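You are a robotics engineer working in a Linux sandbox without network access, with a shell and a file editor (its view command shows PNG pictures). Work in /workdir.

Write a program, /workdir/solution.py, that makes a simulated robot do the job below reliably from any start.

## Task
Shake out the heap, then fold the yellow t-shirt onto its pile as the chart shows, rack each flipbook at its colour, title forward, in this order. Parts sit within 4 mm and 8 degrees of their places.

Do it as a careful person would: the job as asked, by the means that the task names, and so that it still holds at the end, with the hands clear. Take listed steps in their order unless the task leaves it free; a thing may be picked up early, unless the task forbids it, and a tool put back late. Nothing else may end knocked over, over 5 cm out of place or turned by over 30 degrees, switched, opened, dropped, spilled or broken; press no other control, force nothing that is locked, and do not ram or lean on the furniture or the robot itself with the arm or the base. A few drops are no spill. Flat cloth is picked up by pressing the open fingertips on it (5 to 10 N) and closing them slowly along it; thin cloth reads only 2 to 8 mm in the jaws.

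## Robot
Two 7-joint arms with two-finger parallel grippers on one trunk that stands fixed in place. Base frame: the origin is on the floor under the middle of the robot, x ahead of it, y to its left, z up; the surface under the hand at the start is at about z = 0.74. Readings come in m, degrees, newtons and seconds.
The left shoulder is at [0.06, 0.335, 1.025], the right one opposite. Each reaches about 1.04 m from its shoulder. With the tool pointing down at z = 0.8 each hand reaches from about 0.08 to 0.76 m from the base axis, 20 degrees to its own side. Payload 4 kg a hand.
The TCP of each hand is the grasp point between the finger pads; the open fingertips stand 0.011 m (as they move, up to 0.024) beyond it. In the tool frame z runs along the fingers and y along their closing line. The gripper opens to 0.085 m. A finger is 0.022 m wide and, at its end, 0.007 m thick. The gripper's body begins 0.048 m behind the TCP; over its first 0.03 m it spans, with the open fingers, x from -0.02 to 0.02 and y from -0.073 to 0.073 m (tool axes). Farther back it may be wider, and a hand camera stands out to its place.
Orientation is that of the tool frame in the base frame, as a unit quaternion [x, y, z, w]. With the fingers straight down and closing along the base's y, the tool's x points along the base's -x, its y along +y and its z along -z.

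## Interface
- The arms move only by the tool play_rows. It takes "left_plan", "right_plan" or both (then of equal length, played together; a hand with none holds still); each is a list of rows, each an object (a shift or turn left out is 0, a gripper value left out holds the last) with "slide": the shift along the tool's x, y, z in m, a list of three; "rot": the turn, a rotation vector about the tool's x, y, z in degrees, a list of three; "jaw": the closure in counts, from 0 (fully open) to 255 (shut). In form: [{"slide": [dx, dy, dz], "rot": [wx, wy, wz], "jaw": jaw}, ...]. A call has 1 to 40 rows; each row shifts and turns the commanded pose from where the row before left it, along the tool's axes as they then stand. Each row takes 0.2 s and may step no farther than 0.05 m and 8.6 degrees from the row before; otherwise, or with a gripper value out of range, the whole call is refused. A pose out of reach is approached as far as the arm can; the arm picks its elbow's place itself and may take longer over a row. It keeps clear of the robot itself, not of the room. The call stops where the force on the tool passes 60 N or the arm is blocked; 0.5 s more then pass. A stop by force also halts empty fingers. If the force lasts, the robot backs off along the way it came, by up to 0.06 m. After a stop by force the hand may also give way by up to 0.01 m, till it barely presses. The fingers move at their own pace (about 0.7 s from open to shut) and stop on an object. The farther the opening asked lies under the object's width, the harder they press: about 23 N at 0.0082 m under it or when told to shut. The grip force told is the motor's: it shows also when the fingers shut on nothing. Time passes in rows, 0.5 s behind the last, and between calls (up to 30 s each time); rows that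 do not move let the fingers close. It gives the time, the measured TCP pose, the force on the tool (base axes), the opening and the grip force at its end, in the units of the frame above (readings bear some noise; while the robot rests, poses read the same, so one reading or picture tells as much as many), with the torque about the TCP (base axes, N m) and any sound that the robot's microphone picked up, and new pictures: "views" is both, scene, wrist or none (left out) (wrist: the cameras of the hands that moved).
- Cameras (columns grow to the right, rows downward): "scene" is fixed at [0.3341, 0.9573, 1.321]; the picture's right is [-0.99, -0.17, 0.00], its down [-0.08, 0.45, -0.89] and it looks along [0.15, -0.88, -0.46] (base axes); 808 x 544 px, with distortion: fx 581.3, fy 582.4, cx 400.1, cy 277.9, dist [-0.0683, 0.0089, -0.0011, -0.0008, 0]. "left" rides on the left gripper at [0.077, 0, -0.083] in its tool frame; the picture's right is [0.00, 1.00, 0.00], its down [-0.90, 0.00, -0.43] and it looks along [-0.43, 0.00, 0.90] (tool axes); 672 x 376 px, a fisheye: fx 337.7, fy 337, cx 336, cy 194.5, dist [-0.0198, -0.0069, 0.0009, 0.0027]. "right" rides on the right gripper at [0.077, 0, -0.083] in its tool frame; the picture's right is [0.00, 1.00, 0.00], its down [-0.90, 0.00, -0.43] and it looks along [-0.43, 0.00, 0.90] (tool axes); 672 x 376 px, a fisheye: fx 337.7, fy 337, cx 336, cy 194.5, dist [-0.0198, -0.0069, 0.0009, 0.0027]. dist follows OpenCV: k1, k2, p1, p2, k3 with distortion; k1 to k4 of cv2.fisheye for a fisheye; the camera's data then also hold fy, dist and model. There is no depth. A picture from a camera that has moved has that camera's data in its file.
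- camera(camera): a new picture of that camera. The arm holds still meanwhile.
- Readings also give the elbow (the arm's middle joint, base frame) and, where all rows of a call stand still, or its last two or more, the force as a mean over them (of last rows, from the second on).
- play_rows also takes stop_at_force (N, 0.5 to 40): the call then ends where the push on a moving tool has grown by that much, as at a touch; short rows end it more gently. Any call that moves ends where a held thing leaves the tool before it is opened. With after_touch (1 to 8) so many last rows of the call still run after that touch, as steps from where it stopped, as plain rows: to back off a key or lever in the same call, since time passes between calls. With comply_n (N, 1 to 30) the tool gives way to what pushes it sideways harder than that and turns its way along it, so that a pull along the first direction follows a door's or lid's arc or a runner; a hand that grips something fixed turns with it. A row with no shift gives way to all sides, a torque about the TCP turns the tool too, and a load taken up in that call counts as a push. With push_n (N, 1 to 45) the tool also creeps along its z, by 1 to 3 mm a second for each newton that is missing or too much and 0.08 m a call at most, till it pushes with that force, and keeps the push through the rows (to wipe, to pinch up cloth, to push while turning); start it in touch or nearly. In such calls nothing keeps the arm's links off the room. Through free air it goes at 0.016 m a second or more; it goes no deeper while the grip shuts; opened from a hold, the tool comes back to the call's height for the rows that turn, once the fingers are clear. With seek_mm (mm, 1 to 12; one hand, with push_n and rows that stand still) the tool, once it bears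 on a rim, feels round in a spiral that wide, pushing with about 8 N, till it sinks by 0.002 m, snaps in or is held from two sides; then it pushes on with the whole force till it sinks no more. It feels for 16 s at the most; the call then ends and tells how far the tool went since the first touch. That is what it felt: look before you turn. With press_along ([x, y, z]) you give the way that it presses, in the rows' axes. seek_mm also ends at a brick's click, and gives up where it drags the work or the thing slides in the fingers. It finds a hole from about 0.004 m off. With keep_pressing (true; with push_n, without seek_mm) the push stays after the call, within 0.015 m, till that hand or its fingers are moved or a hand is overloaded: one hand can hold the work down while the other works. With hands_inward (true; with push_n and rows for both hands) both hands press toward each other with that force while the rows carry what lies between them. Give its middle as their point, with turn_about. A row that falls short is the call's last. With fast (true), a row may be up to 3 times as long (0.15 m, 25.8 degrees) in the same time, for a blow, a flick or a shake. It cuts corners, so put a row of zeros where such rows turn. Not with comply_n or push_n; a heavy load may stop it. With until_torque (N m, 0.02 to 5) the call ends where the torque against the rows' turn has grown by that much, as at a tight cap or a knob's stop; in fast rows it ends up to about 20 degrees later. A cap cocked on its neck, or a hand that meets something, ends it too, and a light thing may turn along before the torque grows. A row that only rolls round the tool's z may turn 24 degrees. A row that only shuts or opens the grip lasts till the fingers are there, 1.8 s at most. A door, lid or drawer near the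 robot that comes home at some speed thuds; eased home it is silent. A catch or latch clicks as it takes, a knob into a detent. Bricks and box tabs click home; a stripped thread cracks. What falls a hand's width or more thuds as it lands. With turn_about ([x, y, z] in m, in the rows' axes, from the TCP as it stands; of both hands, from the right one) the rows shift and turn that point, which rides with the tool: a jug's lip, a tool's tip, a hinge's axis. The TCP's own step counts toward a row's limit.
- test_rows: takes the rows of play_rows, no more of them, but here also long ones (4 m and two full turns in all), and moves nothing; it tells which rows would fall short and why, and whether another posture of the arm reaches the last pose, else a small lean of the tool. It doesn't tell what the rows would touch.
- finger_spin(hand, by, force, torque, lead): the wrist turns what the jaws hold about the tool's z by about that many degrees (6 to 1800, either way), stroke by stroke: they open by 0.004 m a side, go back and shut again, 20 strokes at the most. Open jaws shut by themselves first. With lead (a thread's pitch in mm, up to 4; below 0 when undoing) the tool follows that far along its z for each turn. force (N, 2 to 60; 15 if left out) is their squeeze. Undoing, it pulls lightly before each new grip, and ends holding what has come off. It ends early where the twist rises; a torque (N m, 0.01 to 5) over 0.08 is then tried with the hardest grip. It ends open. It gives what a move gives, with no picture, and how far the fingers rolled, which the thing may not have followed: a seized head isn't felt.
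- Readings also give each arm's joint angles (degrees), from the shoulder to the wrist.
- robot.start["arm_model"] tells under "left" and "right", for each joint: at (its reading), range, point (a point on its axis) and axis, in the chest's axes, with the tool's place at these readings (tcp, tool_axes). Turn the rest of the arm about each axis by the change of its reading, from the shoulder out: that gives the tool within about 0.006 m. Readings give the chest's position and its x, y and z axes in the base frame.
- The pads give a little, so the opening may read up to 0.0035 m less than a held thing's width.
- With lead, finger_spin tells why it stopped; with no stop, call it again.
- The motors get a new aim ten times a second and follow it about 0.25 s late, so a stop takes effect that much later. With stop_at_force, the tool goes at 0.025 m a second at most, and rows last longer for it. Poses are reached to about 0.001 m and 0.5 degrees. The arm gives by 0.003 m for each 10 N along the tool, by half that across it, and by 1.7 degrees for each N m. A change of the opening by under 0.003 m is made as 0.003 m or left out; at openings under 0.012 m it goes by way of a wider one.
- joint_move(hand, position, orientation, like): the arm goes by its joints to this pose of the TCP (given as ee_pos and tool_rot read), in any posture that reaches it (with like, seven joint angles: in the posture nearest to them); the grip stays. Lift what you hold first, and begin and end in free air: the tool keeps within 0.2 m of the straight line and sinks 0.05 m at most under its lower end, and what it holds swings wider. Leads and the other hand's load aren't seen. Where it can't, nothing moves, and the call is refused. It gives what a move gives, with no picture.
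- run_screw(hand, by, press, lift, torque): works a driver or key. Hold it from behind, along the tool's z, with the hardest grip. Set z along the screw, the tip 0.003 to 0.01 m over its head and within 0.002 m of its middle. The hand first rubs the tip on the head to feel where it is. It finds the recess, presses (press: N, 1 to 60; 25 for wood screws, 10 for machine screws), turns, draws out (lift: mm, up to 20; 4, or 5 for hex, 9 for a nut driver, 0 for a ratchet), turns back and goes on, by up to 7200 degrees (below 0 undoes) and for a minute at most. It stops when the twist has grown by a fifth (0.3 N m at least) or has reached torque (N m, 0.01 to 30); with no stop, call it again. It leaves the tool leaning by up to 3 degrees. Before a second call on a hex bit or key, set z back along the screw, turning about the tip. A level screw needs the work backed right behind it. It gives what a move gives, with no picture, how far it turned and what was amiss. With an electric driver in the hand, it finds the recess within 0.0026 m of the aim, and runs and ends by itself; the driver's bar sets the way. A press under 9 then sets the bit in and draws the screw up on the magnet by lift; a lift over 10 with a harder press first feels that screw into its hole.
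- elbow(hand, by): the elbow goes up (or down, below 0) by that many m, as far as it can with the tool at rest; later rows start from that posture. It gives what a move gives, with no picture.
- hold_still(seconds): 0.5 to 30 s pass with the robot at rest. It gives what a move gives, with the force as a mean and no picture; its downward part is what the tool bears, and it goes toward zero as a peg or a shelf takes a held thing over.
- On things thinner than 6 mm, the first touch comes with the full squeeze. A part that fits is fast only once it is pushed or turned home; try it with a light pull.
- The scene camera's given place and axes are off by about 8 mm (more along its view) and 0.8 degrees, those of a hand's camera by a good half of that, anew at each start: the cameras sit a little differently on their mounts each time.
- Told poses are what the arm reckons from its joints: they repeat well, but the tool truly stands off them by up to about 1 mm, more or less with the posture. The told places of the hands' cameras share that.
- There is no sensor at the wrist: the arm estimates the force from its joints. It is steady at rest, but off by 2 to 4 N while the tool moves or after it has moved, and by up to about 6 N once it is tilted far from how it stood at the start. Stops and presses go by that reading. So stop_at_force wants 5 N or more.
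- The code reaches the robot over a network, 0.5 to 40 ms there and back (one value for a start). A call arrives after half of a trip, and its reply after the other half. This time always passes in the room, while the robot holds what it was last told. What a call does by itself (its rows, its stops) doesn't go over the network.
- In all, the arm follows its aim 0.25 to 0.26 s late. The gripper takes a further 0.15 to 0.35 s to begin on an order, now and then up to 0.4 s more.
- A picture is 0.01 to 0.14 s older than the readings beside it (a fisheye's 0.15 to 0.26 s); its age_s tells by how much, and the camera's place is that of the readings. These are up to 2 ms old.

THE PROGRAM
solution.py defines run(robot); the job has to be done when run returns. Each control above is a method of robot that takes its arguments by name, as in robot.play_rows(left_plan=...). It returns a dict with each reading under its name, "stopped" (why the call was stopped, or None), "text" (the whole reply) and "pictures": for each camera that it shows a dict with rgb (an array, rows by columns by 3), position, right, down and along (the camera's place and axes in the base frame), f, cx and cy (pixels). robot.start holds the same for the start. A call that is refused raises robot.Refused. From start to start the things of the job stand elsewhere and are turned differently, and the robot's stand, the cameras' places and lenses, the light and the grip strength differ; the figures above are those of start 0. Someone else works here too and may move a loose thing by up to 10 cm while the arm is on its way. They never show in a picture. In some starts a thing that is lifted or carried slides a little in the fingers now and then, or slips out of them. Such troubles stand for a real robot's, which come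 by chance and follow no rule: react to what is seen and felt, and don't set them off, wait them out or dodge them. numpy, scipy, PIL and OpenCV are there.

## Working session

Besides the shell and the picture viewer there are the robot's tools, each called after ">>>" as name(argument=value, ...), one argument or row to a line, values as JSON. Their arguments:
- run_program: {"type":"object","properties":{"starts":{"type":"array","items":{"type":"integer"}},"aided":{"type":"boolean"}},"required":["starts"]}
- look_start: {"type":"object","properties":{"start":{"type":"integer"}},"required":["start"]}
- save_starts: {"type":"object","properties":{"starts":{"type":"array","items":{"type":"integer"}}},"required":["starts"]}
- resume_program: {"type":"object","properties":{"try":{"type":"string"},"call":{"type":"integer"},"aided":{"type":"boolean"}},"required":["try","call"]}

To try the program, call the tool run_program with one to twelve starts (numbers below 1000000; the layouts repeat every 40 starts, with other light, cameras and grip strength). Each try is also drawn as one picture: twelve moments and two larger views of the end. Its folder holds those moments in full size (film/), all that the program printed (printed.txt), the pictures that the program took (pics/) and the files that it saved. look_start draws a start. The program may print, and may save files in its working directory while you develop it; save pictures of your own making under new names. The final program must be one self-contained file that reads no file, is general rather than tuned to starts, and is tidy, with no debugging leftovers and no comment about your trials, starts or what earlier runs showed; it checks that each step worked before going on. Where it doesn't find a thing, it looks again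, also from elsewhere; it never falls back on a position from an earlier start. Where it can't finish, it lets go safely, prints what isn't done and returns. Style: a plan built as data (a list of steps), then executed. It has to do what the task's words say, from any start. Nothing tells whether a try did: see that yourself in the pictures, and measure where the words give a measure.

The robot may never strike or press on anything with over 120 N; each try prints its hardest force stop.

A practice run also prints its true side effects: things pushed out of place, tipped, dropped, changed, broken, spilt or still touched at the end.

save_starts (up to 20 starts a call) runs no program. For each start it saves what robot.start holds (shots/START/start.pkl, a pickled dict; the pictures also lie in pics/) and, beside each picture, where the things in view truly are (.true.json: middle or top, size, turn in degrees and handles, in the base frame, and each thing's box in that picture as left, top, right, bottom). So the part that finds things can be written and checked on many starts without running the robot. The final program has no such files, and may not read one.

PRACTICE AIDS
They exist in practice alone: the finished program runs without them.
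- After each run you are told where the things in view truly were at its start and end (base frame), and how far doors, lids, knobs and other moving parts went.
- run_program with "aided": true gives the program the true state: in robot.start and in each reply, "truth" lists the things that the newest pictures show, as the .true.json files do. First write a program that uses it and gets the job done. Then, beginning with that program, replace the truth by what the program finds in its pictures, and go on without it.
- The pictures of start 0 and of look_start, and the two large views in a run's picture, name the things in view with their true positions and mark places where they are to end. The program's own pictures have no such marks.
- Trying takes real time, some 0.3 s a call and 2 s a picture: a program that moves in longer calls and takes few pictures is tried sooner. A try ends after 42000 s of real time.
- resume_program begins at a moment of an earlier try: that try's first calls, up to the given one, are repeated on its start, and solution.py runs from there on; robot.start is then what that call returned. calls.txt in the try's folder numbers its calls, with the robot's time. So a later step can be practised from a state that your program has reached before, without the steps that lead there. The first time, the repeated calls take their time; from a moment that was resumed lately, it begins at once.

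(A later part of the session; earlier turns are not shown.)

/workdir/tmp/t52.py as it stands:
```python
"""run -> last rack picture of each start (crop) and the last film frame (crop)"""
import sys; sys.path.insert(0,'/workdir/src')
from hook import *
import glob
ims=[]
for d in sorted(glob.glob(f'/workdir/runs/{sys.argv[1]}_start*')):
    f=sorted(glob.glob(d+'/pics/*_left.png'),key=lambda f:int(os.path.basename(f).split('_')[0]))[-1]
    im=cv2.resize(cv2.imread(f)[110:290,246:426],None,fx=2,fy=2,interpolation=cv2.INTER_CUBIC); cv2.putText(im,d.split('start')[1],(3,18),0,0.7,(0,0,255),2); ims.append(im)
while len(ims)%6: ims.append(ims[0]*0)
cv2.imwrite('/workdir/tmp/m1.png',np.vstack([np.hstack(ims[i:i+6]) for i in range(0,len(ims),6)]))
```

>>> run_program(
  starts=[280,282,284,286,289,291,295,299,304,311,314,318],
  aided=false,
)

```text
start 280: the program ran to its end; ended at 574 s after 308 calls; force stops 0; side effects: none; picture: runs/042_start280/film.png
truly, at the start (base frame, m): yellow t-shirt middle [0.77, -0.256, 0.774], its own corners (two of the hem, then the upper outer ends) [[0.838, -0.246, 0.742], [0.783, -0.254, 0.741], [0.729, -0.167, 0.741], [0.841, -0.329, 0.745]], the middle of its top edge [0.679, -0.264, 0.742], 21% lying open; pocket flipbook middle [0.415, 0.363, 0.801], turned -90.0 degrees; pocket flipbook middle [0.47, 0.447, 0.801], turned -90.0 degrees; pocket flipbook middle [0.36, 0.363, 0.801], turned -90.0 degrees; pocket flipbook middle [0.47, 0.363, 0.801], turned -90.0 degrees; pocket flipbook middle [0.36, 0.447, 0.801], turned -90.0 degrees; pocket flipbook middle [0.415, 0.447, 0.801], turned -90.0 degrees; sales rack board middle [0.495, 0.405, 0.75], turned -90.0 degrees; sales rack middle [0.583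, 0.405, 0.781], turned -90.0 degrees
truly, at the end (base frame, m): yellow t-shirt middle [0.498, -0.299, 0.804], its own corners (two of the hem, then the upper outer ends) [[0.568, -0.264, 0.794], [0.594, -0.345, 0.795], [0.519, -0.307, 0.802], [0.536, -0.27, 0.808]], the middle of its top edge [0.614, -0.309, 0.792], 28% lying open; pocket flipbook middle [0.548, 0.444, 0.809], turned -90.0 degrees; pocket flipbook middle [0.547, 0.368, 0.809], turned -90.0 degrees; pocket flipbook middle [0.591, 0.442, 0.829], turned -90.0 degrees; pocket flipbook middle [0.59, 0.367, 0.829], turned -90.0 degrees; pocket flipbook middle [0.636, 0.443, 0.849], turned -90.0 degrees; pocket flipbook middle [0.635, 0.367, 0.849], turned -90.0 degrees; sales rack middle [0.583, 0.405, 0.781], turned -90.0 degrees; folded yellow t-shirt middle [0.511, -0.302, 0.78], turned -92.0 degrees; sales rack board middle [0.495, 0.405, 0.75], turned -90.0 degrees; folded yellow t-shirt middle [0.521, -0.301, 0.759], turned -94.0 degrees; shirt pile board middle [0.516, -0.298, 0.744], turned -93.0 degrees
All steps are done.

start 282: the program ran to its end; ended at 579 s after 295 calls; force stops 0; side effects: none; picture: runs/042_start282/film.png
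truly, at the start (base frame, m): yellow t-shirt middle [0.696, -0.458, 0.774], its own corners (two of the hem, then the upper outer ends) [[0.765, -0.451, 0.742], [0.709, -0.456, 0.741], [0.659, -0.367, 0.741], [0.763, -0.533, 0.745]], the middle of its top edge [0.605, -0.461, 0.742], 21% lying open; pocket flipbook middle [0.315, 0.163, 0.801], turned -90.0 degrees; pocket flipbook middle [0.37, 0.247, 0.801], turned -90.0 degrees; pocket flipbook middle [0.26, 0.163, 0.801], turned -90.0 degrees; pocket flipbook middle [0.37, 0.163, 0.801], turned -90.0 degrees; pocket flipbook middle [0.26, 0.247, 0.801], turned -90.0 degrees; pocket flipbook middle [0.315, 0.247, 0.801], turned -90.0 degrees; sales rack middle [0.483, 0.205, 0.781], turned -90.0 degrees; sales rack board middle [0.395, 0.205, 0.75], turned -90.0 degrees; folded yellow t-shirt middle [0.36, -0.539, 0.78], turned -90.0 degrees; folded yellow t-shirt middle [0.37, -0.536, 0.759], turned -93.0 degrees; shirt pile board middle [0.365, -0.534, 0.744], turned -92.0 degrees
truly, at the end (base frame, m): yellow t-shirt middle [0.348, -0.534, 0.804], its own corners (two of the hem, then the upper outer ends) [[0.446, -0.5, 0.797], [0.416, -0.59, 0.799], [0.35, -0.552, 0.798], [0.359, -0.473, 0.801]], the middle of its top edge [0.459, -0.536, 0.792], 26% lying open; pocket flipbook middle [0.447, 0.244, 0.809], turned -90.0 degrees; pocket flipbook middle [0.448, 0.168, 0.809], turned -90.0 degrees; pocket flipbook middle [0.492, 0.244, 0.829], turned -90.0 degrees; pocket flipbook middle [0.491, 0.168, 0.829], turned -89.0 degrees; pocket flipbook middle [0.535, 0.244, 0.849], turned -90.0 degrees; pocket flipbook middle [0.536, 0.168, 0.849], turned -90.0 degrees; sales rack middle [0.483, 0.206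, 0.781], turned -90.0 degrees; folded yellow t-shirt middle [0.36, -0.539, 0.78], turned -90.0 degrees; sales rack board middle [0.395, 0.205, 0.75], turned -90.0 degrees; folded yellow t-shirt middle [0.37, -0.536, 0.759], turned -93.0 degrees; shirt pile board middle [0.365, -0.534, 0.744], turned -92.0 degrees
All steps are done.

start 284: the program ran to its end; ended at 575 s after 295 calls; force stops 0; side effects: none; picture: runs/042_start284/film.png
truly, at the start (base frame, m): yellow t-shirt middle [0.754, -0.478, 0.774], its own corners (two of the hem, then the upper outer ends) [[0.823, -0.477, 0.742], [0.767, -0.477, 0.741], [0.725, -0.385, 0.741], [0.814, -0.559, 0.745]], the middle of its top edge [0.662, -0.474, 0.742], 21% lying open; pocket flipbook middle [0.365, 0.163, 0.801], turned -90.0 degrees; pocket flipbook middle [0.42, 0.247, 0.801], turned -90.0 degrees; pocket flipbook middle [0.31, 0.163, 0.801], turned -90.0 degrees; pocket flipbook middle [0.42, 0.163, 0.801], turned -90.0 degrees; pocket flipbook middle [0.31, 0.247, 0.801], turned -90.0 degrees; pocket flipbook middle [0.365, 0.247, 0.801], turned -90.0 degrees; sales rack middle [0.533, 0.205, 0.781], turned -90.0 degrees; sales rack board middle [0.445, 0.205, 0.75], turned -90.0 degrees
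truly, at the end (base frame, m): yellow t-shirt middle [0.392, -0.504, 0.804], its own corners (two of the hem, then the upper outer ends) [[0.489, -0.501, 0.801], [0.51, -0.559, 0.797], [0.433, -0.533, 0.805], [0.389, -0.444, 0.805]], the middle of its top edge [0.5, -0.5, 0.8], 26% lying open; pocket flipbook middle [0.497, 0.244, 0.809], turned -90.0 degrees; pocket flipbook middle [0.498, 0.167, 0.809], turned -90.0 degrees; pocket flipbook middle [0.542, 0.244, 0.829], turned -90.0 degrees; pocket flipbook middle [0.542, 0.168, 0.829], turned -90.0 degrees; pocket flipbook middle [0.585, 0.243, 0.849], turned -90.0 degrees; pocket flipbook middle [0.586, 0.168, 0.849], turned -90.0 degrees; sales rack middle [0.533, 0.205, 0.781], turned -90.0 degrees; folded yellow t-shirt middle [0.423, -0.514, 0.78], turned -90.0 degrees; sales rack board middle [0.445, 0.205, 0.75], turned -90.0 degrees; folded yellow t-shirt middle [0.433, -0.511, 0.759], turned -92.0 degrees; shirt pile board middle [0.428, -0.51, 0.744], turned -91.0 degrees
All steps are done.

start 286: the program ran to its end; ended at 585 s after 295 calls; force stops 0; side effects: none; picture: runs/042_start286/film.png
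truly, at the start (base frame, m): yellow t-shirt middle [0.756, -0.337, 0.774], its own corners (two of the hem, then the upper outer ends) [[0.825, -0.34, 0.742], [0.77, -0.337, 0.741], [0.733, -0.242, 0.741], [0.812, -0.421, 0.745]], the middle of its top edge [0.665, -0.327, 0.742], 21% lying open; pocket flipbook middle [0.365, 0.313, 0.801], turned -90.0 degrees; pocket flipbook middle [0.42, 0.397, 0.801], turned -90.0 degrees; pocket flipbook middle [0.31, 0.313, 0.801], turned -90.0 degrees; pocket flipbook middle [0.42, 0.313, 0.801], turned -90.0 degrees; pocket flipbook middle [0.31, 0.397, 0.801], turned -90.0 degrees; pocket flipbook middle [0.365, 0.397, 0.801], turned -90.0 degrees; sales rack middle [0.533, 0.355, 0.781], turned -90.0 degrees; sales rack board middle [0.445, 0.355, 0.75], turned -90.0 degrees; folded yellow t-shirt middle [0.438, -0.358, 0.78], turned -81.0 degrees; folded yellow t-shirt middle [0.449, -0.347, 0.759], turned -84.0 degrees; shirt pile board middle [0.442, -0.353, 0.744], turned -82.0 degrees
truly, at the end (base frame, m): yellow t-shirt middle [0.436, -0.357, 0.804], its own corners (two of the hem, then the upper outer ends) [[0.502, -0.261, 0.793], [0.5, -0.37, 0.797], [0.473, -0.386, 0.805], [0.467, -0.296, 0.803]], the middle of its top edge [0.556, -0.341, 0.79], 30% lying open; pocket flipbook middle [0.497, 0.392, 0.809], turned -90.0 degrees; pocket flipbook middle [0.498, 0.317, 0.809], turned -90.0 degrees; pocket flipbook middle [0.541, 0.393, 0.829], turned -90.0 degrees; pocket flipbook middle [0.541, 0.317, 0.829], turned -89.0 degrees; pocket flipbook middle [0.584, 0.393, 0.849], turned -90.0 degrees; pocket flipbook middle [0.585, 0.317, 0.849], turned -91.0 degrees; sales rack middle [0.533, 0.355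, 0.781], turned -90.0 degrees; folded yellow t-shirt middle [0.438, -0.358, 0.78], turned -81.0 degrees; sales rack board middle [0.445, 0.355, 0.75], turned -90.0 degrees; folded yellow t-shirt middle [0.449, -0.347, 0.759], turned -84.0 degrees; shirt pile board middle [0.442, -0.353, 0.744], turned -82.0 degrees
All steps are done.

start 289: the program ran to its end; ended at 577 s after 297 calls; force stops 0; side effects: none; picture: runs/042_start289/film.png
truly, at the start (base frame, m): yellow t-shirt middle [0.682, -0.486, 0.774], its own corners (two of the hem, then the upper outer ends) [[0.751, -0.494, 0.742], [0.695, -0.486, 0.741], [0.666, -0.389, 0.741], [0.731, -0.574, 0.745]], the middle of its top edge [0.592, -0.469, 0.742], 21% lying open; pocket flipbook middle [0.315, 0.163, 0.801], turned -90.0 degrees; pocket flipbook middle [0.37, 0.247, 0.801], turned -90.0 degrees; pocket flipbook middle [0.26, 0.163, 0.801], turned -90.0 degrees; pocket flipbook middle [0.37, 0.163, 0.801], turned -90.0 degrees; pocket flipbook middle [0.26, 0.247, 0.801], turned -90.0 degrees; pocket flipbook middle [0.315, 0.247, 0.801], turned -90.0 degrees; sales rack middle [0.483, 0.205, 0.781], turned -90.0 degrees; sales rack board middle [0.395, 0.205, 0.75], turned -90.0 degrees; folding chart middle [0.837, 0.034, 0.873], turned -84.0 degrees; folded yellow t-shirt middle [0.401, -0.551, 0.78], turned -94.0 degrees; folded yellow t-shirt middle [0.411, -0.552, 0.759], turned -96.0 degrees; shirt pile board middle [0.407, -0.547, 0.744], turned -95.0 degrees
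truly, at the end (base frame, m): yellow t-shirt middle [0.391, -0.548, 0.805], its own corners (two of the hem, then the upper outer ends) [[0.472, -0.491, 0.798], [0.458, -0.616, 0.794], [0.382, -0.584, 0.805], [0.427, -0.496, 0.808]], the middle of its top edge [0.506, -0.564, 0.792], 27% lying open; pocket flipbook middle [0.447, 0.243, 0.809], turned -90.0 degrees; pocket flipbook middle [0.447, 0.166, 0.809], turned -90.0 degrees; pocket flipbook middle [0.491, 0.242, 0.829], turned -90.0 degrees; pocket flipbook middle [0.491, 0.166, 0.829], turned -90.0 degrees; pocket flipbook middle [0.535, 0.243, 0.849], turned -89.0 degrees; pocket flipbook middle [0.536, 0.166, 0.849], turned -90.0 degrees; sales rack middle [0.483, 0.205, 0.781], turned -90.0 degrees; folded yellow t-shirt middle [0.401, -0.551, 0.78], turned -94.0 degrees; sales rack board middle [0.395, 0.205, 0.75], turned -90.0 degrees; folded yellow t-shirt middle [0.411, -0.552, 0.759], turned -96.0 degrees; shirt pile board middle [0.407, -0.547, 0.744], turned -95.0 degrees; folding chart middle [0.837, 0.034, 0.873], turned -84.0 degrees
All steps are done.

start 291: the program ran to its end; ended at 563 s after 295 calls; force stops 0; side effects: none; picture: runs/042_start291/film.png
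truly, at the start (base frame, m): yellow t-shirt middle [0.74, -0.44, 0.774], its own corners (two of the hem, then the upper outer ends) [[0.809, -0.436, 0.742], [0.753, -0.438, 0.741], [0.706, -0.348, 0.741], [0.804, -0.518, 0.745]], the middle of its top edge [0.648, -0.439, 0.742], 21% lying open; pocket flipbook middle [0.365, 0.213, 0.801], turned -90.0 degrees; pocket flipbook middle [0.42, 0.297, 0.801], turned -90.0 degrees; pocket flipbook middle [0.31, 0.213, 0.801], turned -90.0 degrees; pocket flipbook middle [0.42, 0.213, 0.801], turned -90.0 degrees; pocket flipbook middle [0.31, 0.297, 0.801], turned -90.0 degrees; pocket flipbook middle [0.365, 0.297, 0.801], turned -90.0 degrees; sales rack middle [0.533, 0.255, 0.781], turned -90.0 degrees; sales rack board middle [0.445, 0.255, 0.75], turned -90.0 degrees; folded yellow t-shirt middle [0.412, -0.494, 0.78], turned -90.0 degrees
truly, at the end (base frame, m): yellow t-shirt middle [0.395, -0.491, 0.804], its own corners (two of the hem, then the upper outer ends) [[0.497, -0.441, 0.794], [0.484, -0.543, 0.793], [0.426, -0.531, 0.807], [0.43, -0.452, 0.802]], the middle of its top edge [0.508, -0.502, 0.792], 27% lying open; pocket flipbook middle [0.498, 0.294, 0.809], turned -90.0 degrees; pocket flipbook middle [0.497, 0.216, 0.809], turned -90.0 degrees; pocket flipbook middle [0.541, 0.293, 0.829], turned -90.0 degrees; pocket flipbook middle [0.541, 0.217, 0.829], turned -90.0 degrees; pocket flipbook middle [0.584, 0.293, 0.849], turned -90.0 degrees; pocket flipbook middle [0.585, 0.218, 0.849], turned -90.0 degrees; sales rack middle [0.533, 0.255, 0.781], turned -90.0 degrees; folded yellow t-shirt middle [0.412, -0.494, 0.78], turned -90.0 degrees; sales rack board middle [0.445, 0.255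, 0.75], turned -90.0 degrees; folded yellow t-shirt middle [0.422, -0.491, 0.759], turned -93.0 degrees; shirt pile board middle [0.417, -0.49, 0.744], turned -91.0 degrees
All steps are done.

start 295: the program ran to its end; ended at 550 s after 298 calls; force stops 0; side effects: none; picture: runs/042_start295/film.png
truly, at the start (base frame, m): yellow t-shirt middle [0.896, -0.317, 0.774], its own corners (two of the hem, then the upper outer ends) [[0.964, -0.328, 0.742], [0.909, -0.319, 0.741], [0.883, -0.22, 0.741], [0.942, -0.407, 0.745]], the middle of its top edge [0.807, -0.297, 0.742], 21% lying open; pocket flipbook middle [0.515, 0.263, 0.801], turned -90.0 degrees; pocket flipbook middle [0.57, 0.347, 0.801], turned -90.0 degrees; pocket flipbook middle [0.46, 0.263, 0.801], turned -90.0 degrees; pocket flipbook middle [0.57, 0.263, 0.801], turned -90.0 degrees; pocket flipbook middle [0.46, 0.347, 0.801], turned -90.0 degrees; pocket flipbook middle [0.515, 0.347, 0.801], turned -90.0 degrees; sales rack board middle [0.595, 0.305, 0.75], turned -90.0 degrees; sales rack middle [0.683, 0.305, 0.781], turned -90.0 degrees; folded yellow t-shirt middle [0.597, -0.458, 0.78], turned -94.0 degrees
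truly, at the end (base frame, m): yellow t-shirt middle [0.586, -0.459, 0.804], its own corners (two of the hem, then the upper outer ends) [[0.688, -0.376, 0.792], [0.68, -0.525, 0.797], [0.596, -0.478, 0.801], [0.593, -0.424, 0.797]], the middle of its top edge [0.695, -0.467, 0.792], 28% lying open; pocket flipbook middle [0.648, 0.343, 0.809], turned -90.0 degrees; pocket flipbook middle [0.648, 0.267, 0.809], turned -90.0 degrees; pocket flipbook middle [0.692, 0.343, 0.829], turned -90.0 degrees; pocket flipbook middle [0.691, 0.267, 0.829], turned -90.0 degrees; pocket flipbook middle [0.736, 0.344, 0.849], turned -90.0 degrees; pocket flipbook middle [0.736, 0.268, 0.849], turned -90.0 degrees; sales rack middle [0.683, 0.305, 0.781], turned -90.0 degrees; folded yellow t-shirt middle [0.597, -0.458, 0.78], turned -95.0 degrees; sales rack board middle [0.595, 0.305, 0.75], turned -90.0 degrees; folded yellow t-shirt middle [0.607, -0.459, 0.759], turned -97.0 degrees; shirt pile board middle [0.603, -0.454, 0.744], turned -96.0 degrees
All steps are done.

start 299: the program ran to its end; ended at 538 s after 295 calls; force stops 0; side effects: none; picture: runs/042_start299/film.png
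truly, at the start (base frame, m): yellow t-shirt middle [0.85, -0.476, 0.774], its own corners (two of the hem, then the upper outer ends) [[0.919, -0.485, 0.742], [0.863, -0.477, 0.741], [0.834, -0.379, 0.741], [0.899, -0.565, 0.745]], the middle of its top edge [0.76, -0.459, 0.742], 21% lying open; pocket flipbook middle [0.465, 0.163, 0.801], turned -90.0 degrees; pocket flipbook middle [0.52, 0.247, 0.801], turned -90.0 degrees; pocket flipbook middle [0.41, 0.163, 0.801], turned -90.0 degrees; pocket flipbook middle [0.52, 0.163, 0.801], turned -90.0 degrees; pocket flipbook middle [0.41, 0.247, 0.801], turned -90.0 degrees; pocket flipbook middle [0.465, 0.247, 0.801], turned -90.0 degrees; sales rack board middle [0.545, 0.205, 0.75], turned -90.0 degrees; sales rack middle [0.633, 0.205, 0.781], turned -90.0 degrees; folded yellow t-shirt middle [0.536, -0.508, 0.78], turned -96.0 degrees; folded yellow t-shirt middle [0.546, -0.511, 0.759], turned -99.0 degrees; shirt pile board middle [0.542, -0.504, 0.744], turned -97.0 degrees
truly, at the end (base frame, m): yellow t-shirt middle [0.524, -0.507, 0.804], its own corners (two of the hem, then the upper outer ends) [[0.63, -0.465, 0.794], [0.609, -0.563, 0.796], [0.531, -0.558, 0.801], [0.546, -0.458, 0.808]], the middle of its top edge [0.635, -0.527, 0.793], 26% lying open; pocket flipbook middle [0.598, 0.244, 0.809], turned -90.0 degrees; pocket flipbook middle [0.598, 0.167, 0.809], turned -90.0 degrees; pocket flipbook middle [0.642, 0.243, 0.829], turned -90.0 degrees; pocket flipbook middle [0.641, 0.167, 0.829], turned -91.0 degrees; pocket flipbook middle [0.685, 0.243, 0.849], turned -90.0 degrees; pocket flipbook middle [0.685, 0.167, 0.849], turned -90.0 degrees; sales rack middle [0.633, 0.205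, 0.781], turned -90.0 degrees; folded yellow t-shirt middle [0.536, -0.508, 0.78], turned -96.0 degrees; sales rack board middle [0.545, 0.205, 0.75], turned -90.0 degrees; folded yellow t-shirt middle [0.546, -0.511, 0.759], turned -99.0 degrees; shirt pile board middle [0.542, -0.504, 0.744], turned -97.0 degrees
All steps are done.

start 304: the program ran to its end; ended at 577 s after 299 calls; force stops 0; side effects: none; picture: runs/042_start304/film.png
truly, at the start (base frame, m): yellow t-shirt middle [0.697, -0.028, 0.774], its own corners (two of the hem, then the upper outer ends) [[0.764, -0.01, 0.742], [0.71, -0.024, 0.741], [0.646, 0.056, 0.741], [0.776, -0.092, 0.745]], the middle of its top edge [0.608, -0.046, 0.742], 21% lying open; pocket flipbook middle [0.315, 0.563, 0.801], turned -90.0 degrees; pocket flipbook middle [0.37, 0.647, 0.801], turned -90.0 degrees; pocket flipbook middle [0.26, 0.563, 0.801], turned -90.0 degrees; pocket flipbook middle [0.37, 0.563, 0.801], turned -90.0 degrees; pocket flipbook middle [0.26, 0.647, 0.801], turned -90.0 degrees; pocket flipbook middle [0.315, 0.647, 0.801], turned -90.0 degrees; folded yellow t-shirt middle [0.355, -0.078, 0.78], turned -91.0 degrees; folded yellow t-shirt middle [0.365, -0.076, 0.759], turned -93.0 degrees; shirt pile board middle [0.361, -0.073, 0.744], turned -92.0 degrees; sales rack board middle [0.395, 0.605, 0.75], turned -90.0 degrees; sales rack middle [0.483, 0.605, 0.781], turned -90.0 degrees
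truly, at the end (base frame, m): yellow t-shirt middle [0.346, -0.077, 0.806], its own corners (two of the hem, then the upper outer ends) [[0.418, -0.072, 0.798], [0.401, -0.126, 0.803], [0.339, -0.121, 0.81], [0.403, -0.044, 0.805]], the middle of its top edge [0.439, -0.098, 0.792], 24% lying open; pocket flipbook middle [0.447, 0.644, 0.809], turned -90.0 degrees; pocket flipbook middle [0.448, 0.568, 0.809], turned -90.0 degrees; pocket flipbook middle [0.491, 0.644, 0.829], turned -90.0 degrees; pocket flipbook middle [0.491, 0.567, 0.829], turned -90.0 degrees; pocket flipbook middle [0.534, 0.644, 0.849], turned -90.0 degrees; pocket flipbook middle [0.536, 0.567, 0.849], turned -90.0 degrees; sales rack middle [0.483, 0.605, 0.781], turned -90.0 degrees; folded yellow t-shirt middle [0.355, -0.078, 0.78], turned -91.0 degrees; sales rack board middle [0.395, 0.605, 0.75], turned -90.0 degrees; folded yellow t-shirt middle [0.365, -0.076, 0.759], turned -93.0 degrees; shirt pile board middle [0.361, -0.073, 0.744], turned -92.0 degrees
All steps are done.

start 311: the program ran to its end; ended at 550 s after 298 calls; force stops 0; side effects: none; picture: runs/042_start311/film.png
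truly, at the start (base frame, m): yellow t-shirt middle [0.935, -0.409, 0.774], its own corners (two of the hem, then the upper outer ends) [[1.003, -0.42, 0.742], [0.948, -0.411, 0.741], [0.922, -0.312, 0.741], [0.981, -0.499, 0.745]], the middle of its top edge [0.846, -0.39, 0.742], 21% lying open; pocket flipbook middle [0.515, 0.213, 0.801], turned -90.0 degrees; pocket flipbook middle [0.57, 0.297, 0.801], turned -90.0 degrees; pocket flipbook middle [0.46, 0.213, 0.801], turned -90.0 degrees; pocket flipbook middle [0.57, 0.213, 0.801], turned -90.0 degrees; pocket flipbook middle [0.46, 0.297, 0.801], turned -90.0 degrees; pocket flipbook middle [0.515, 0.297, 0.801], turned -90.0 degrees; sales rack board middle [0.595, 0.255, 0.75], turned -90.0 degrees; sales rack middle [0.683, 0.255, 0.781], turned -90.0 degrees
truly, at the end (base frame, m): yellow t-shirt middle [0.571, -0.5, 0.804], its own corners (two of the hem, then the upper outer ends) [[0.671, -0.467, 0.799], [0.666, -0.544, 0.795], [0.575, -0.529, 0.813], [0.599, -0.454, 0.806]], the middle of its top edge [0.683, -0.502, 0.794], 25% lying open; pocket flipbook middle [0.646, 0.293, 0.809], turned -90.0 degrees; pocket flipbook middle [0.647, 0.217, 0.809], turned -90.0 degrees; pocket flipbook middle [0.691, 0.292, 0.829], turned -90.0 degrees; pocket flipbook middle [0.69, 0.216, 0.829], turned -90.0 degrees; pocket flipbook middle [0.735, 0.294, 0.849], turned -90.0 degrees; pocket flipbook middle [0.734, 0.217, 0.849], turned -90.0 degrees; sales rack middle [0.683, 0.255, 0.781], turned -90.0 degrees; folded yellow t-shirt middle [0.583, -0.5, 0.78], turned -92.0 degrees; sales rack board middle [0.595, 0.255, 0.75], turned -90.0 degrees; folded yellow t-shirt middle [0.593, -0.499, 0.759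], turned -94.0 degrees; shirt pile board middle [0.589, -0.496, 0.744], turned -93.0 degrees; folding chart middle [1.03, 0.083, 0.873], turned -103.0 degrees
All steps are done.

start 314: the program ran to its end; ended at 643 s after 344 calls; force stops 0; side effects: none; picture: runs/042_start314/film.png
truly, at the start (base frame, m): yellow t-shirt middle [0.71, -0.452, 0.774], its own corners (two of the hem, then the upper outer ends) [[0.78, -0.449, 0.742], [0.724, -0.45, 0.741], [0.68, -0.359, 0.741], [0.772, -0.532, 0.745]], the middle of its top edge [0.619, -0.449, 0.742], 21% lying open; pocket flipbook middle [0.365, 0.113, 0.801], turned -90.0 degrees; pocket flipbook middle [0.42, 0.197, 0.801], turned -90.0 degrees; pocket flipbook middle [0.31, 0.113, 0.801], turned -90.0 degrees; pocket flipbook middle [0.42, 0.113, 0.801], turned -90.0 degrees; pocket flipbook middle [0.31, 0.197, 0.801], turned -90.0 degrees; pocket flipbook middle [0.365, 0.197, 0.801], turned -90.0 degrees; sales rack middle [0.533, 0.155, 0.781], turned -90.0 degrees; sales rack board middle [0.445, 0.155, 0.75], turned -90.0 degrees; folded yellow t-shirt middle [0.436, -0.595, 0.78], turned -88.0 degrees
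truly, at the end (base frame, m): yellow t-shirt middle [0.425, -0.595, 0.804], its own corners (two of the hem, then the upper outer ends) [[0.502, -0.557, 0.795], [0.492, -0.676, 0.792], [0.443, -0.584, 0.796], [0.453, -0.601, 0.806]], the middle of its top edge [0.539, -0.589, 0.792], 28% lying open; pocket flipbook middle [0.498, 0.193, 0.809], turned -90.0 degrees; pocket flipbook middle [0.498, 0.118, 0.809], turned -90.0 degrees; pocket flipbook middle [0.541, 0.194, 0.829], turned -90.0 degrees; pocket flipbook middle [0.542, 0.117, 0.829], turned -90.0 degrees; pocket flipbook middle [0.585, 0.193, 0.849], turned -90.0 degrees; pocket flipbook middle [0.585, 0.118, 0.849], turned -91.0 degrees; sales rack middle [0.533, 0.155, 0.781], turned -90.0 degrees; folded yellow t-shirt middle [0.436, -0.595, 0.78], turned -88.0 degrees; sales rack board middle [0.445, 0.155, 0.75], turned -90.0 degrees; folded yellow t-shirt middle [0.446, -0.59, 0.759], turned -90.0 degrees; shirt pile board middle [0.441, -0.59, 0.744], turned -89.0 degrees
All steps are done.

start 318: the program ran to its end; ended at 554 s after 295 calls; force stops 0; side effects: none; picture: runs/042_start318/film.png
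truly, at the start (base frame, m): yellow t-shirt middle [0.787, -0.389, 0.774], its own corners (two of the hem, then the upper outer ends) [[0.855, -0.4, 0.742], [0.8, -0.39, 0.741], [0.775, -0.292, 0.741], [0.832, -0.479, 0.745]], the middle of its top edge [0.698, -0.369, 0.742], 21% lying open; pocket flipbook middle [0.415, 0.263, 0.801], turned -90.0 degrees; pocket flipbook middle [0.47, 0.347, 0.801], turned -90.0 degrees; pocket flipbook middle [0.36, 0.263, 0.801], turned -90.0 degrees; pocket flipbook middle [0.47, 0.263, 0.801], turned -90.0 degrees; pocket flipbook middle [0.36, 0.347, 0.801], turned -90.0 degrees; pocket flipbook middle [0.415, 0.347, 0.801], turned -90.0 degrees; sales rack middle [0.583, 0.305, 0.781], turned -90.0 degrees; sales rack board middle [0.495, 0.305, 0.75], turned -90.0 degrees; folded yellow t-shirt middle [0.477, -0.441, 0.78], turned -96.0 degrees; folded yellow t-shirt middle [0.487, -0.444, 0.759], turned -99.0 degrees; shirt pile board middle [0.483, -0.437, 0.744], turned -97.0 degrees
truly, at the end (base frame, m): yellow t-shirt middle [0.467, -0.438, 0.804], its own corners (two of the hem, then the upper outer ends) [[0.553, -0.38, 0.792], [0.522, -0.517, 0.805], [0.48, -0.461, 0.796], [0.497, -0.382, 0.81]], the middle of its top edge [0.581, -0.463, 0.792], 29% lying open; pocket flipbook middle [0.547, 0.343, 0.809], turned -90.0 degrees; pocket flipbook middle [0.548, 0.268, 0.809], turned -90.0 degrees; pocket flipbook middle [0.592, 0.343, 0.829], turned -90.0 degrees; pocket flipbook middle [0.591, 0.267, 0.829], turned -90.0 degrees; pocket flipbook middle [0.635, 0.343, 0.849], turned -90.0 degrees; pocket flipbook middle [0.636, 0.267, 0.849], turned -90.0 degrees; sales rack middle [0.583, 0.305, 0.781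], turned -90.0 degrees; folded yellow t-shirt middle [0.477, -0.441, 0.78], turned -96.0 degrees; sales rack board middle [0.495, 0.305, 0.75], turned -90.0 degrees; folded yellow t-shirt middle [0.487, -0.444, 0.759], turned -99.0 degrees; shirt pile board middle [0.483, -0.437, 0.744], turned -97.0 degrees
All steps are done.
```

```bash
cd /workdir && cmp solution.py tmp/final_042.py && cmp solution.py src/final.py && wc solution.py && python3 tmp/t51.py 042 6 && python3 tmp/t52.py 042
```

```text
 1852 11100 89678 solution.py
280 213 near 114 far 111 left 96 right 98 size 225 x 194 bulge [3, 4]
282 199 near 110 far 108 left 93 right 89 size 219 x 183 bulge [3, 3]
284 200 near 128 far 102 left 102 right 93 size 230 x 195 bulge [2, 3]
286 199 near 110 far 121 left 103 right 98 size 232 x 201 bulge [4, 3]
289 200 near 111 far 117 left 93 right 90 size 228 x 183 bulge [5, 1]
291 199 near 118 far 106 left 94 right 95 size 224 x 189 bulge [3, 8]
295 202 near 116 far 108 left 93 right 105 size 224 x 198 bulge [1, 3]
299 200 near 113 far 109 left 87 right 93 size 222 x 180 bulge [2, 2]
304 204 near 111 far 112 left 83 right 83 size 224 x 167 bulge [0, 2]
311 204 near 117 far 106 left 85 right 86 size 224 x 171 bulge [2, 1]
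314 225 near 114 far 113 left 98 right 101 size 227 x 199 bulge [3, 2]
318 199 near 112 far 116 left 102 right 101 size 228 x 203 bulge [3, 3]
```

View /workdir/tmp/m.png

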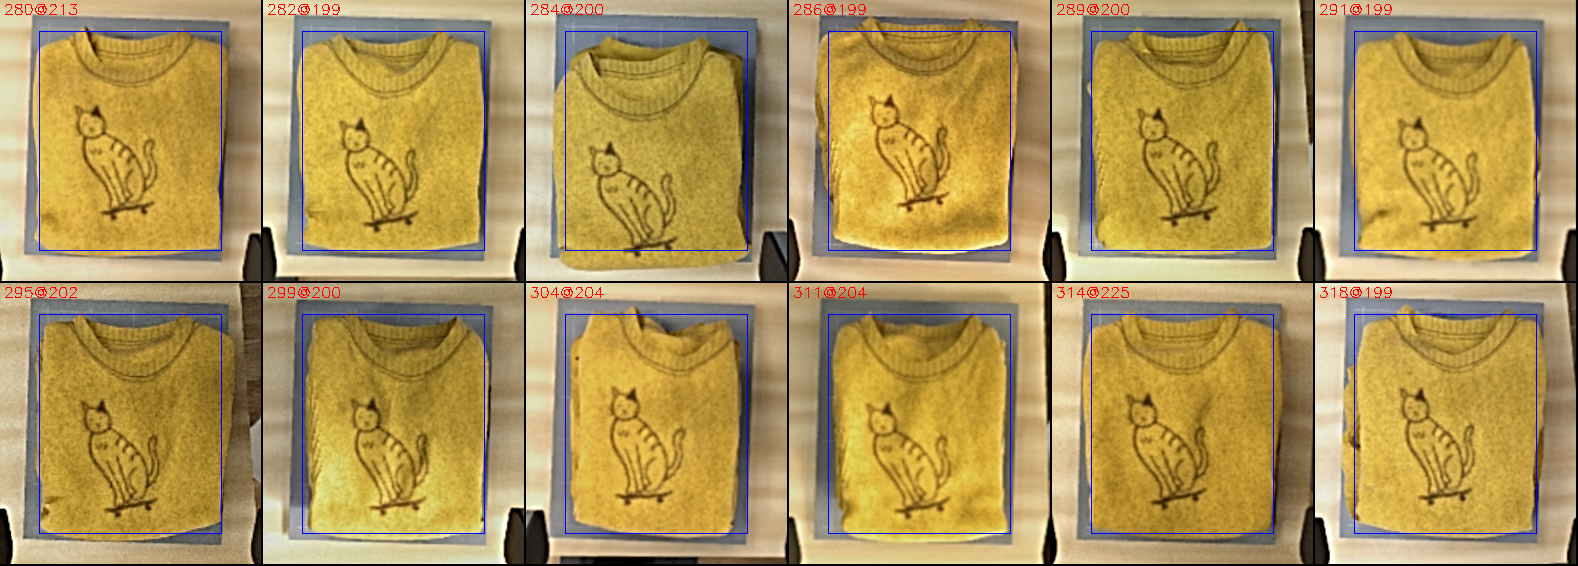

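View /workdir/tmp/m1.png

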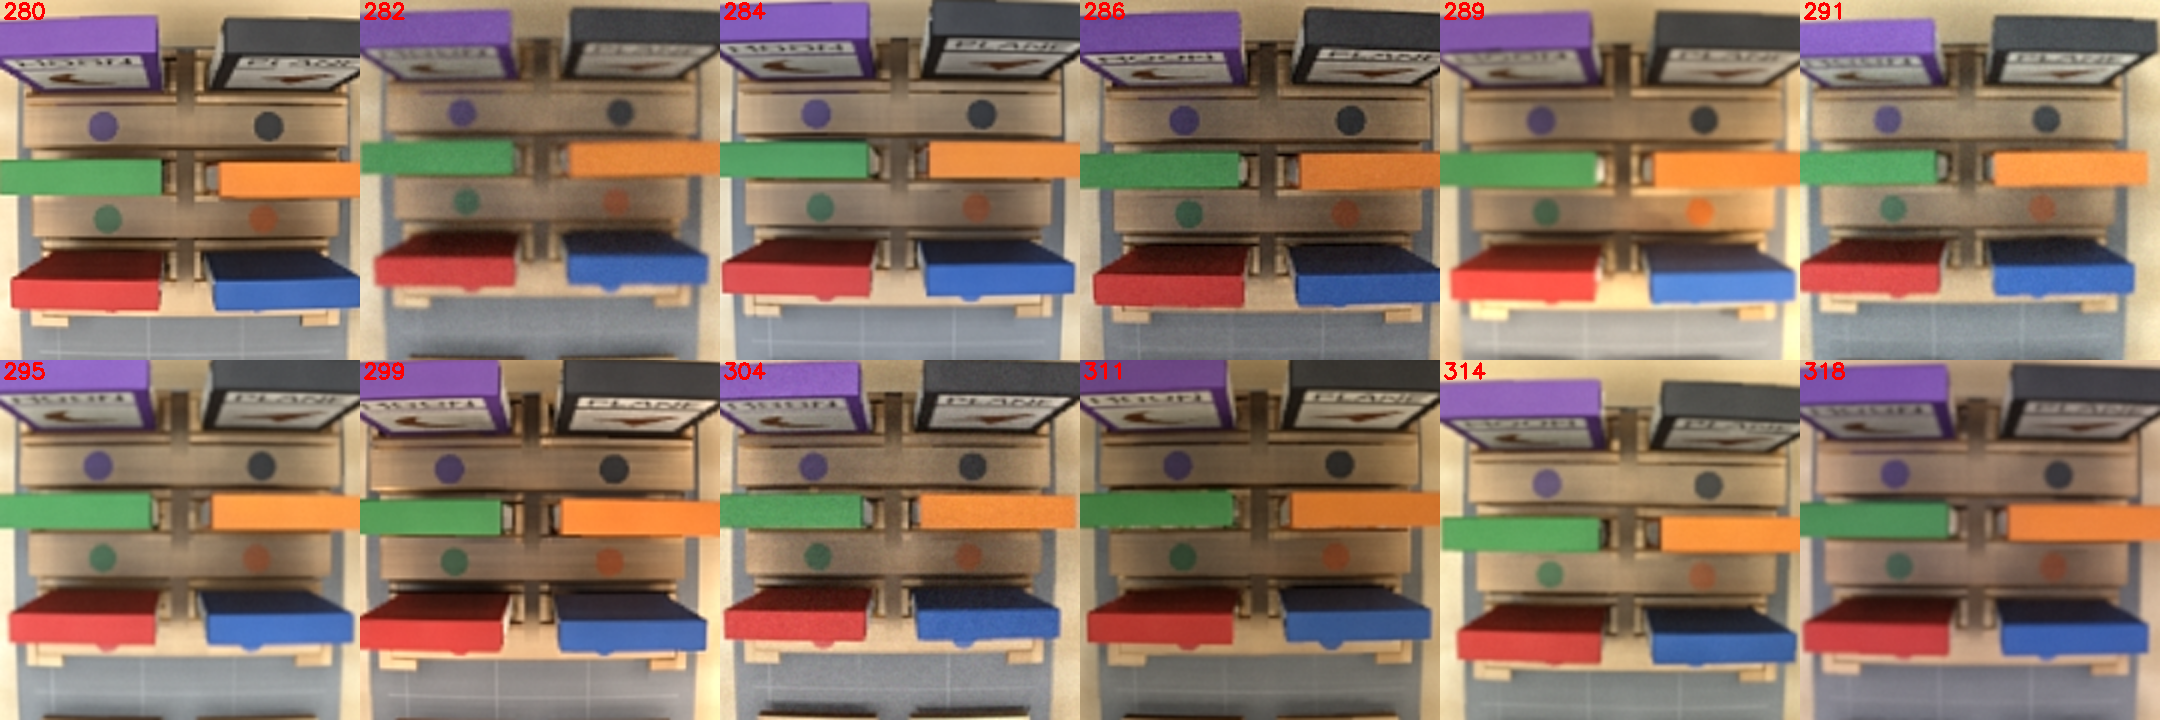

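```bash
cd /workdir && cat tmp/t51.py && echo ------- && cat tmp/t52.py && ls && ls runs 2>/dev/null | tail -5
```

```text
"""run cols [starts] -> stack check pictures of an undebugged run, re-measured with the right camera's mount refitted"""
import sys; sys.path.insert(0,'/workdir/src')
from hook import *
import glob,re
def enh(im):
    g=im.mean(2); im=im+1.2*(g-cv2.GaussianBlur(g,(0,0),4))[...,None]
    return np.clip(im*min(1,215/np.percentile(im[...,0],70)),0,255).astype(np.uint8)[::-1,::-1].copy()
main.print=lambda *a:None
def setup(d):
    R=sorted(glob.glob(d+'/pics/*_right.png'),key=lambda f:int(os.path.basename(f).split('_')[0]))[1:]
    mount=np.zeros(6); V=[load(f,mount) for f in R]
    k=next(i for i in range(len(V)) if np.linalg.norm(V[i].told_axes[:2,2])>0.2)
    calibrate_by_features(V[k-1:k+5])
    sh=max(yellow_shapes([V[k-1]],Patch(Frame(V[k-1].place),0.4,0.65,PILE_TOP-0.015,0.002)),key=on_grey); pile=Frame(sh.centre)
    def over(v): return abs(v.told_place[2]-1.14)<0.02 and np.linalg.norm((v.place-pile.origin)[:2])<0.09 and v.told_axes[2,2]<-0.97
    out=[]
    for f,v in list(zip(R,V))[k+5:]:
        if over(v): out.append((int(os.path.basename(f).split('_')[0]),v))
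    return pile,out,mount
if __name__=='__main__':
    ims=[]
    for d in sorted(glob.glob(f'/workdir/runs/{sys.argv[1]}_start*')):
        s=d.split('start')[1]
        if sys.argv[3:] and s not in sys.argv[3].split(','): continue
        pile,out,_=setup(d); last=0
        for n,v in out:
            stack=n>150 and n-last>18 and n-last<45; last=n
            z=PILE_TOP+0.012 if stack else PILE_TOP-0.012
            sh=min(yellow_shapes([v],Patch(pile,0.17,0.16,z,0.001)),key=lambda q:np.linalg.norm(pile.local(q.centre)),default=None)
            if sh is None: continue
            if not stack: pile=box_of(sh,0.0)[0]; continue
            l=pile.local(sh.outline); b=[]
            for side in (1,-1):
                e=[sh.side_edge(pile,at,side,0.004) for at in np.linspace(-0.08,0.08,17)]; b.append(round(1000*(max(e)-np.median(e))))
            print(s,n,'near %d far %d left %d right %d size %d x %d'%tuple(1000*np.r_[-l[:,0].min(),l[:,0].max(),l[:,1].max(),-l[:,1].min(),np.ptp(l,axis=0)]),'bulge',b)
            im=enh(v.sample(Patch(pile,0.14,0.13,z,0.001).points)[0]); h,w=im.shape[:2]; a,b=109.5,91
            cv2.rectangle(im,(int(w/2-b),int(h/2-a)),(int(w/2+b),int(h/2+a)),(0,0,255),1)
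            cv2.putText(im,s+'@%d'%n,(3,14),0,0.5,(255,0,0),1); ims.append(im)
    c=int(sys.argv[2])
    while len(ims)%c: ims.append(ims[0]*0)
    show('/workdir/tmp/m.png',ims,c,flip=False)
-------
"""run -> last rack picture of each start (crop) and the last film frame (crop)"""
import sys; sys.path.insert(0,'/workdir/src')
from hook import *
import glob
ims=[]
for d in sorted(glob.glob(f'/workdir/runs/{sys.argv[1]}_start*')):
    f=sorted(glob.glob(d+'/pics/*_left.png'),key=lambda f:int(os.path.basename(f).split('_')[0]))[-1]
    im=cv2.resize(cv2.imread(f)[110:290,246:426],None,fx=2,fy=2,interpolation=cv2.INTER_CUBIC); cv2.putText(im,d.split('start')[1],(3,18),0,0.7,(0,0,255),2); ims.append(im)
while len(ims)%6: ims.append(ims[0]*0)
cv2.imwrite('/workdir/tmp/m1.png',np.vstack([np.hstack(ims[i:i+6]) for i in range(0,len(ims),6)]))
pics
runs
shots
solution.py
src
start0
tmp
042_start299
042_start304
042_start311
042_start314
042_start318
```

```bash
cd /workdir && ls runs/042_start284 runs/042_start284/film && for d in runs/042_start*; do echo "== $d"; cat $d/printed.txt | tail -8; done; grep -n "open(\|import " solution.py
```

```text
runs/042_start284:
calls.txt
film
film.png
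pics
printed.txt
solution.py

runs/042_start284/film:
00_0s.png
01_39s.png
02_72s.png
03_92s.png
04_122s.png
05_160s.png
06_203s.png
07_255s.png
08_325s.png
09_385s.png
10_479s.png
11_575s.png
== runs/042_start280
All steps are done.
== runs/042_start282
All steps are done.
== runs/042_start284
All steps are done.
== runs/042_start286
All steps are done.
== runs/042_start289
All steps are done.
== runs/042_start291
All steps are done.
== runs/042_start295
All steps are done.
== runs/042_start299
All steps are done.
== runs/042_start304
All steps are done.
== runs/042_start311
All steps are done.
== runs/042_start314
All steps are done.
== runs/042_start318
All steps are done.
2:import itertools
3:from collections import Counter, namedtuple
4:from functools import partial
6:import cv2
7:import numpy as np
8:from scipy import ndimage
9:from scipy.optimize import least_squares
10:from scipy.spatial.transform import Rotation
```

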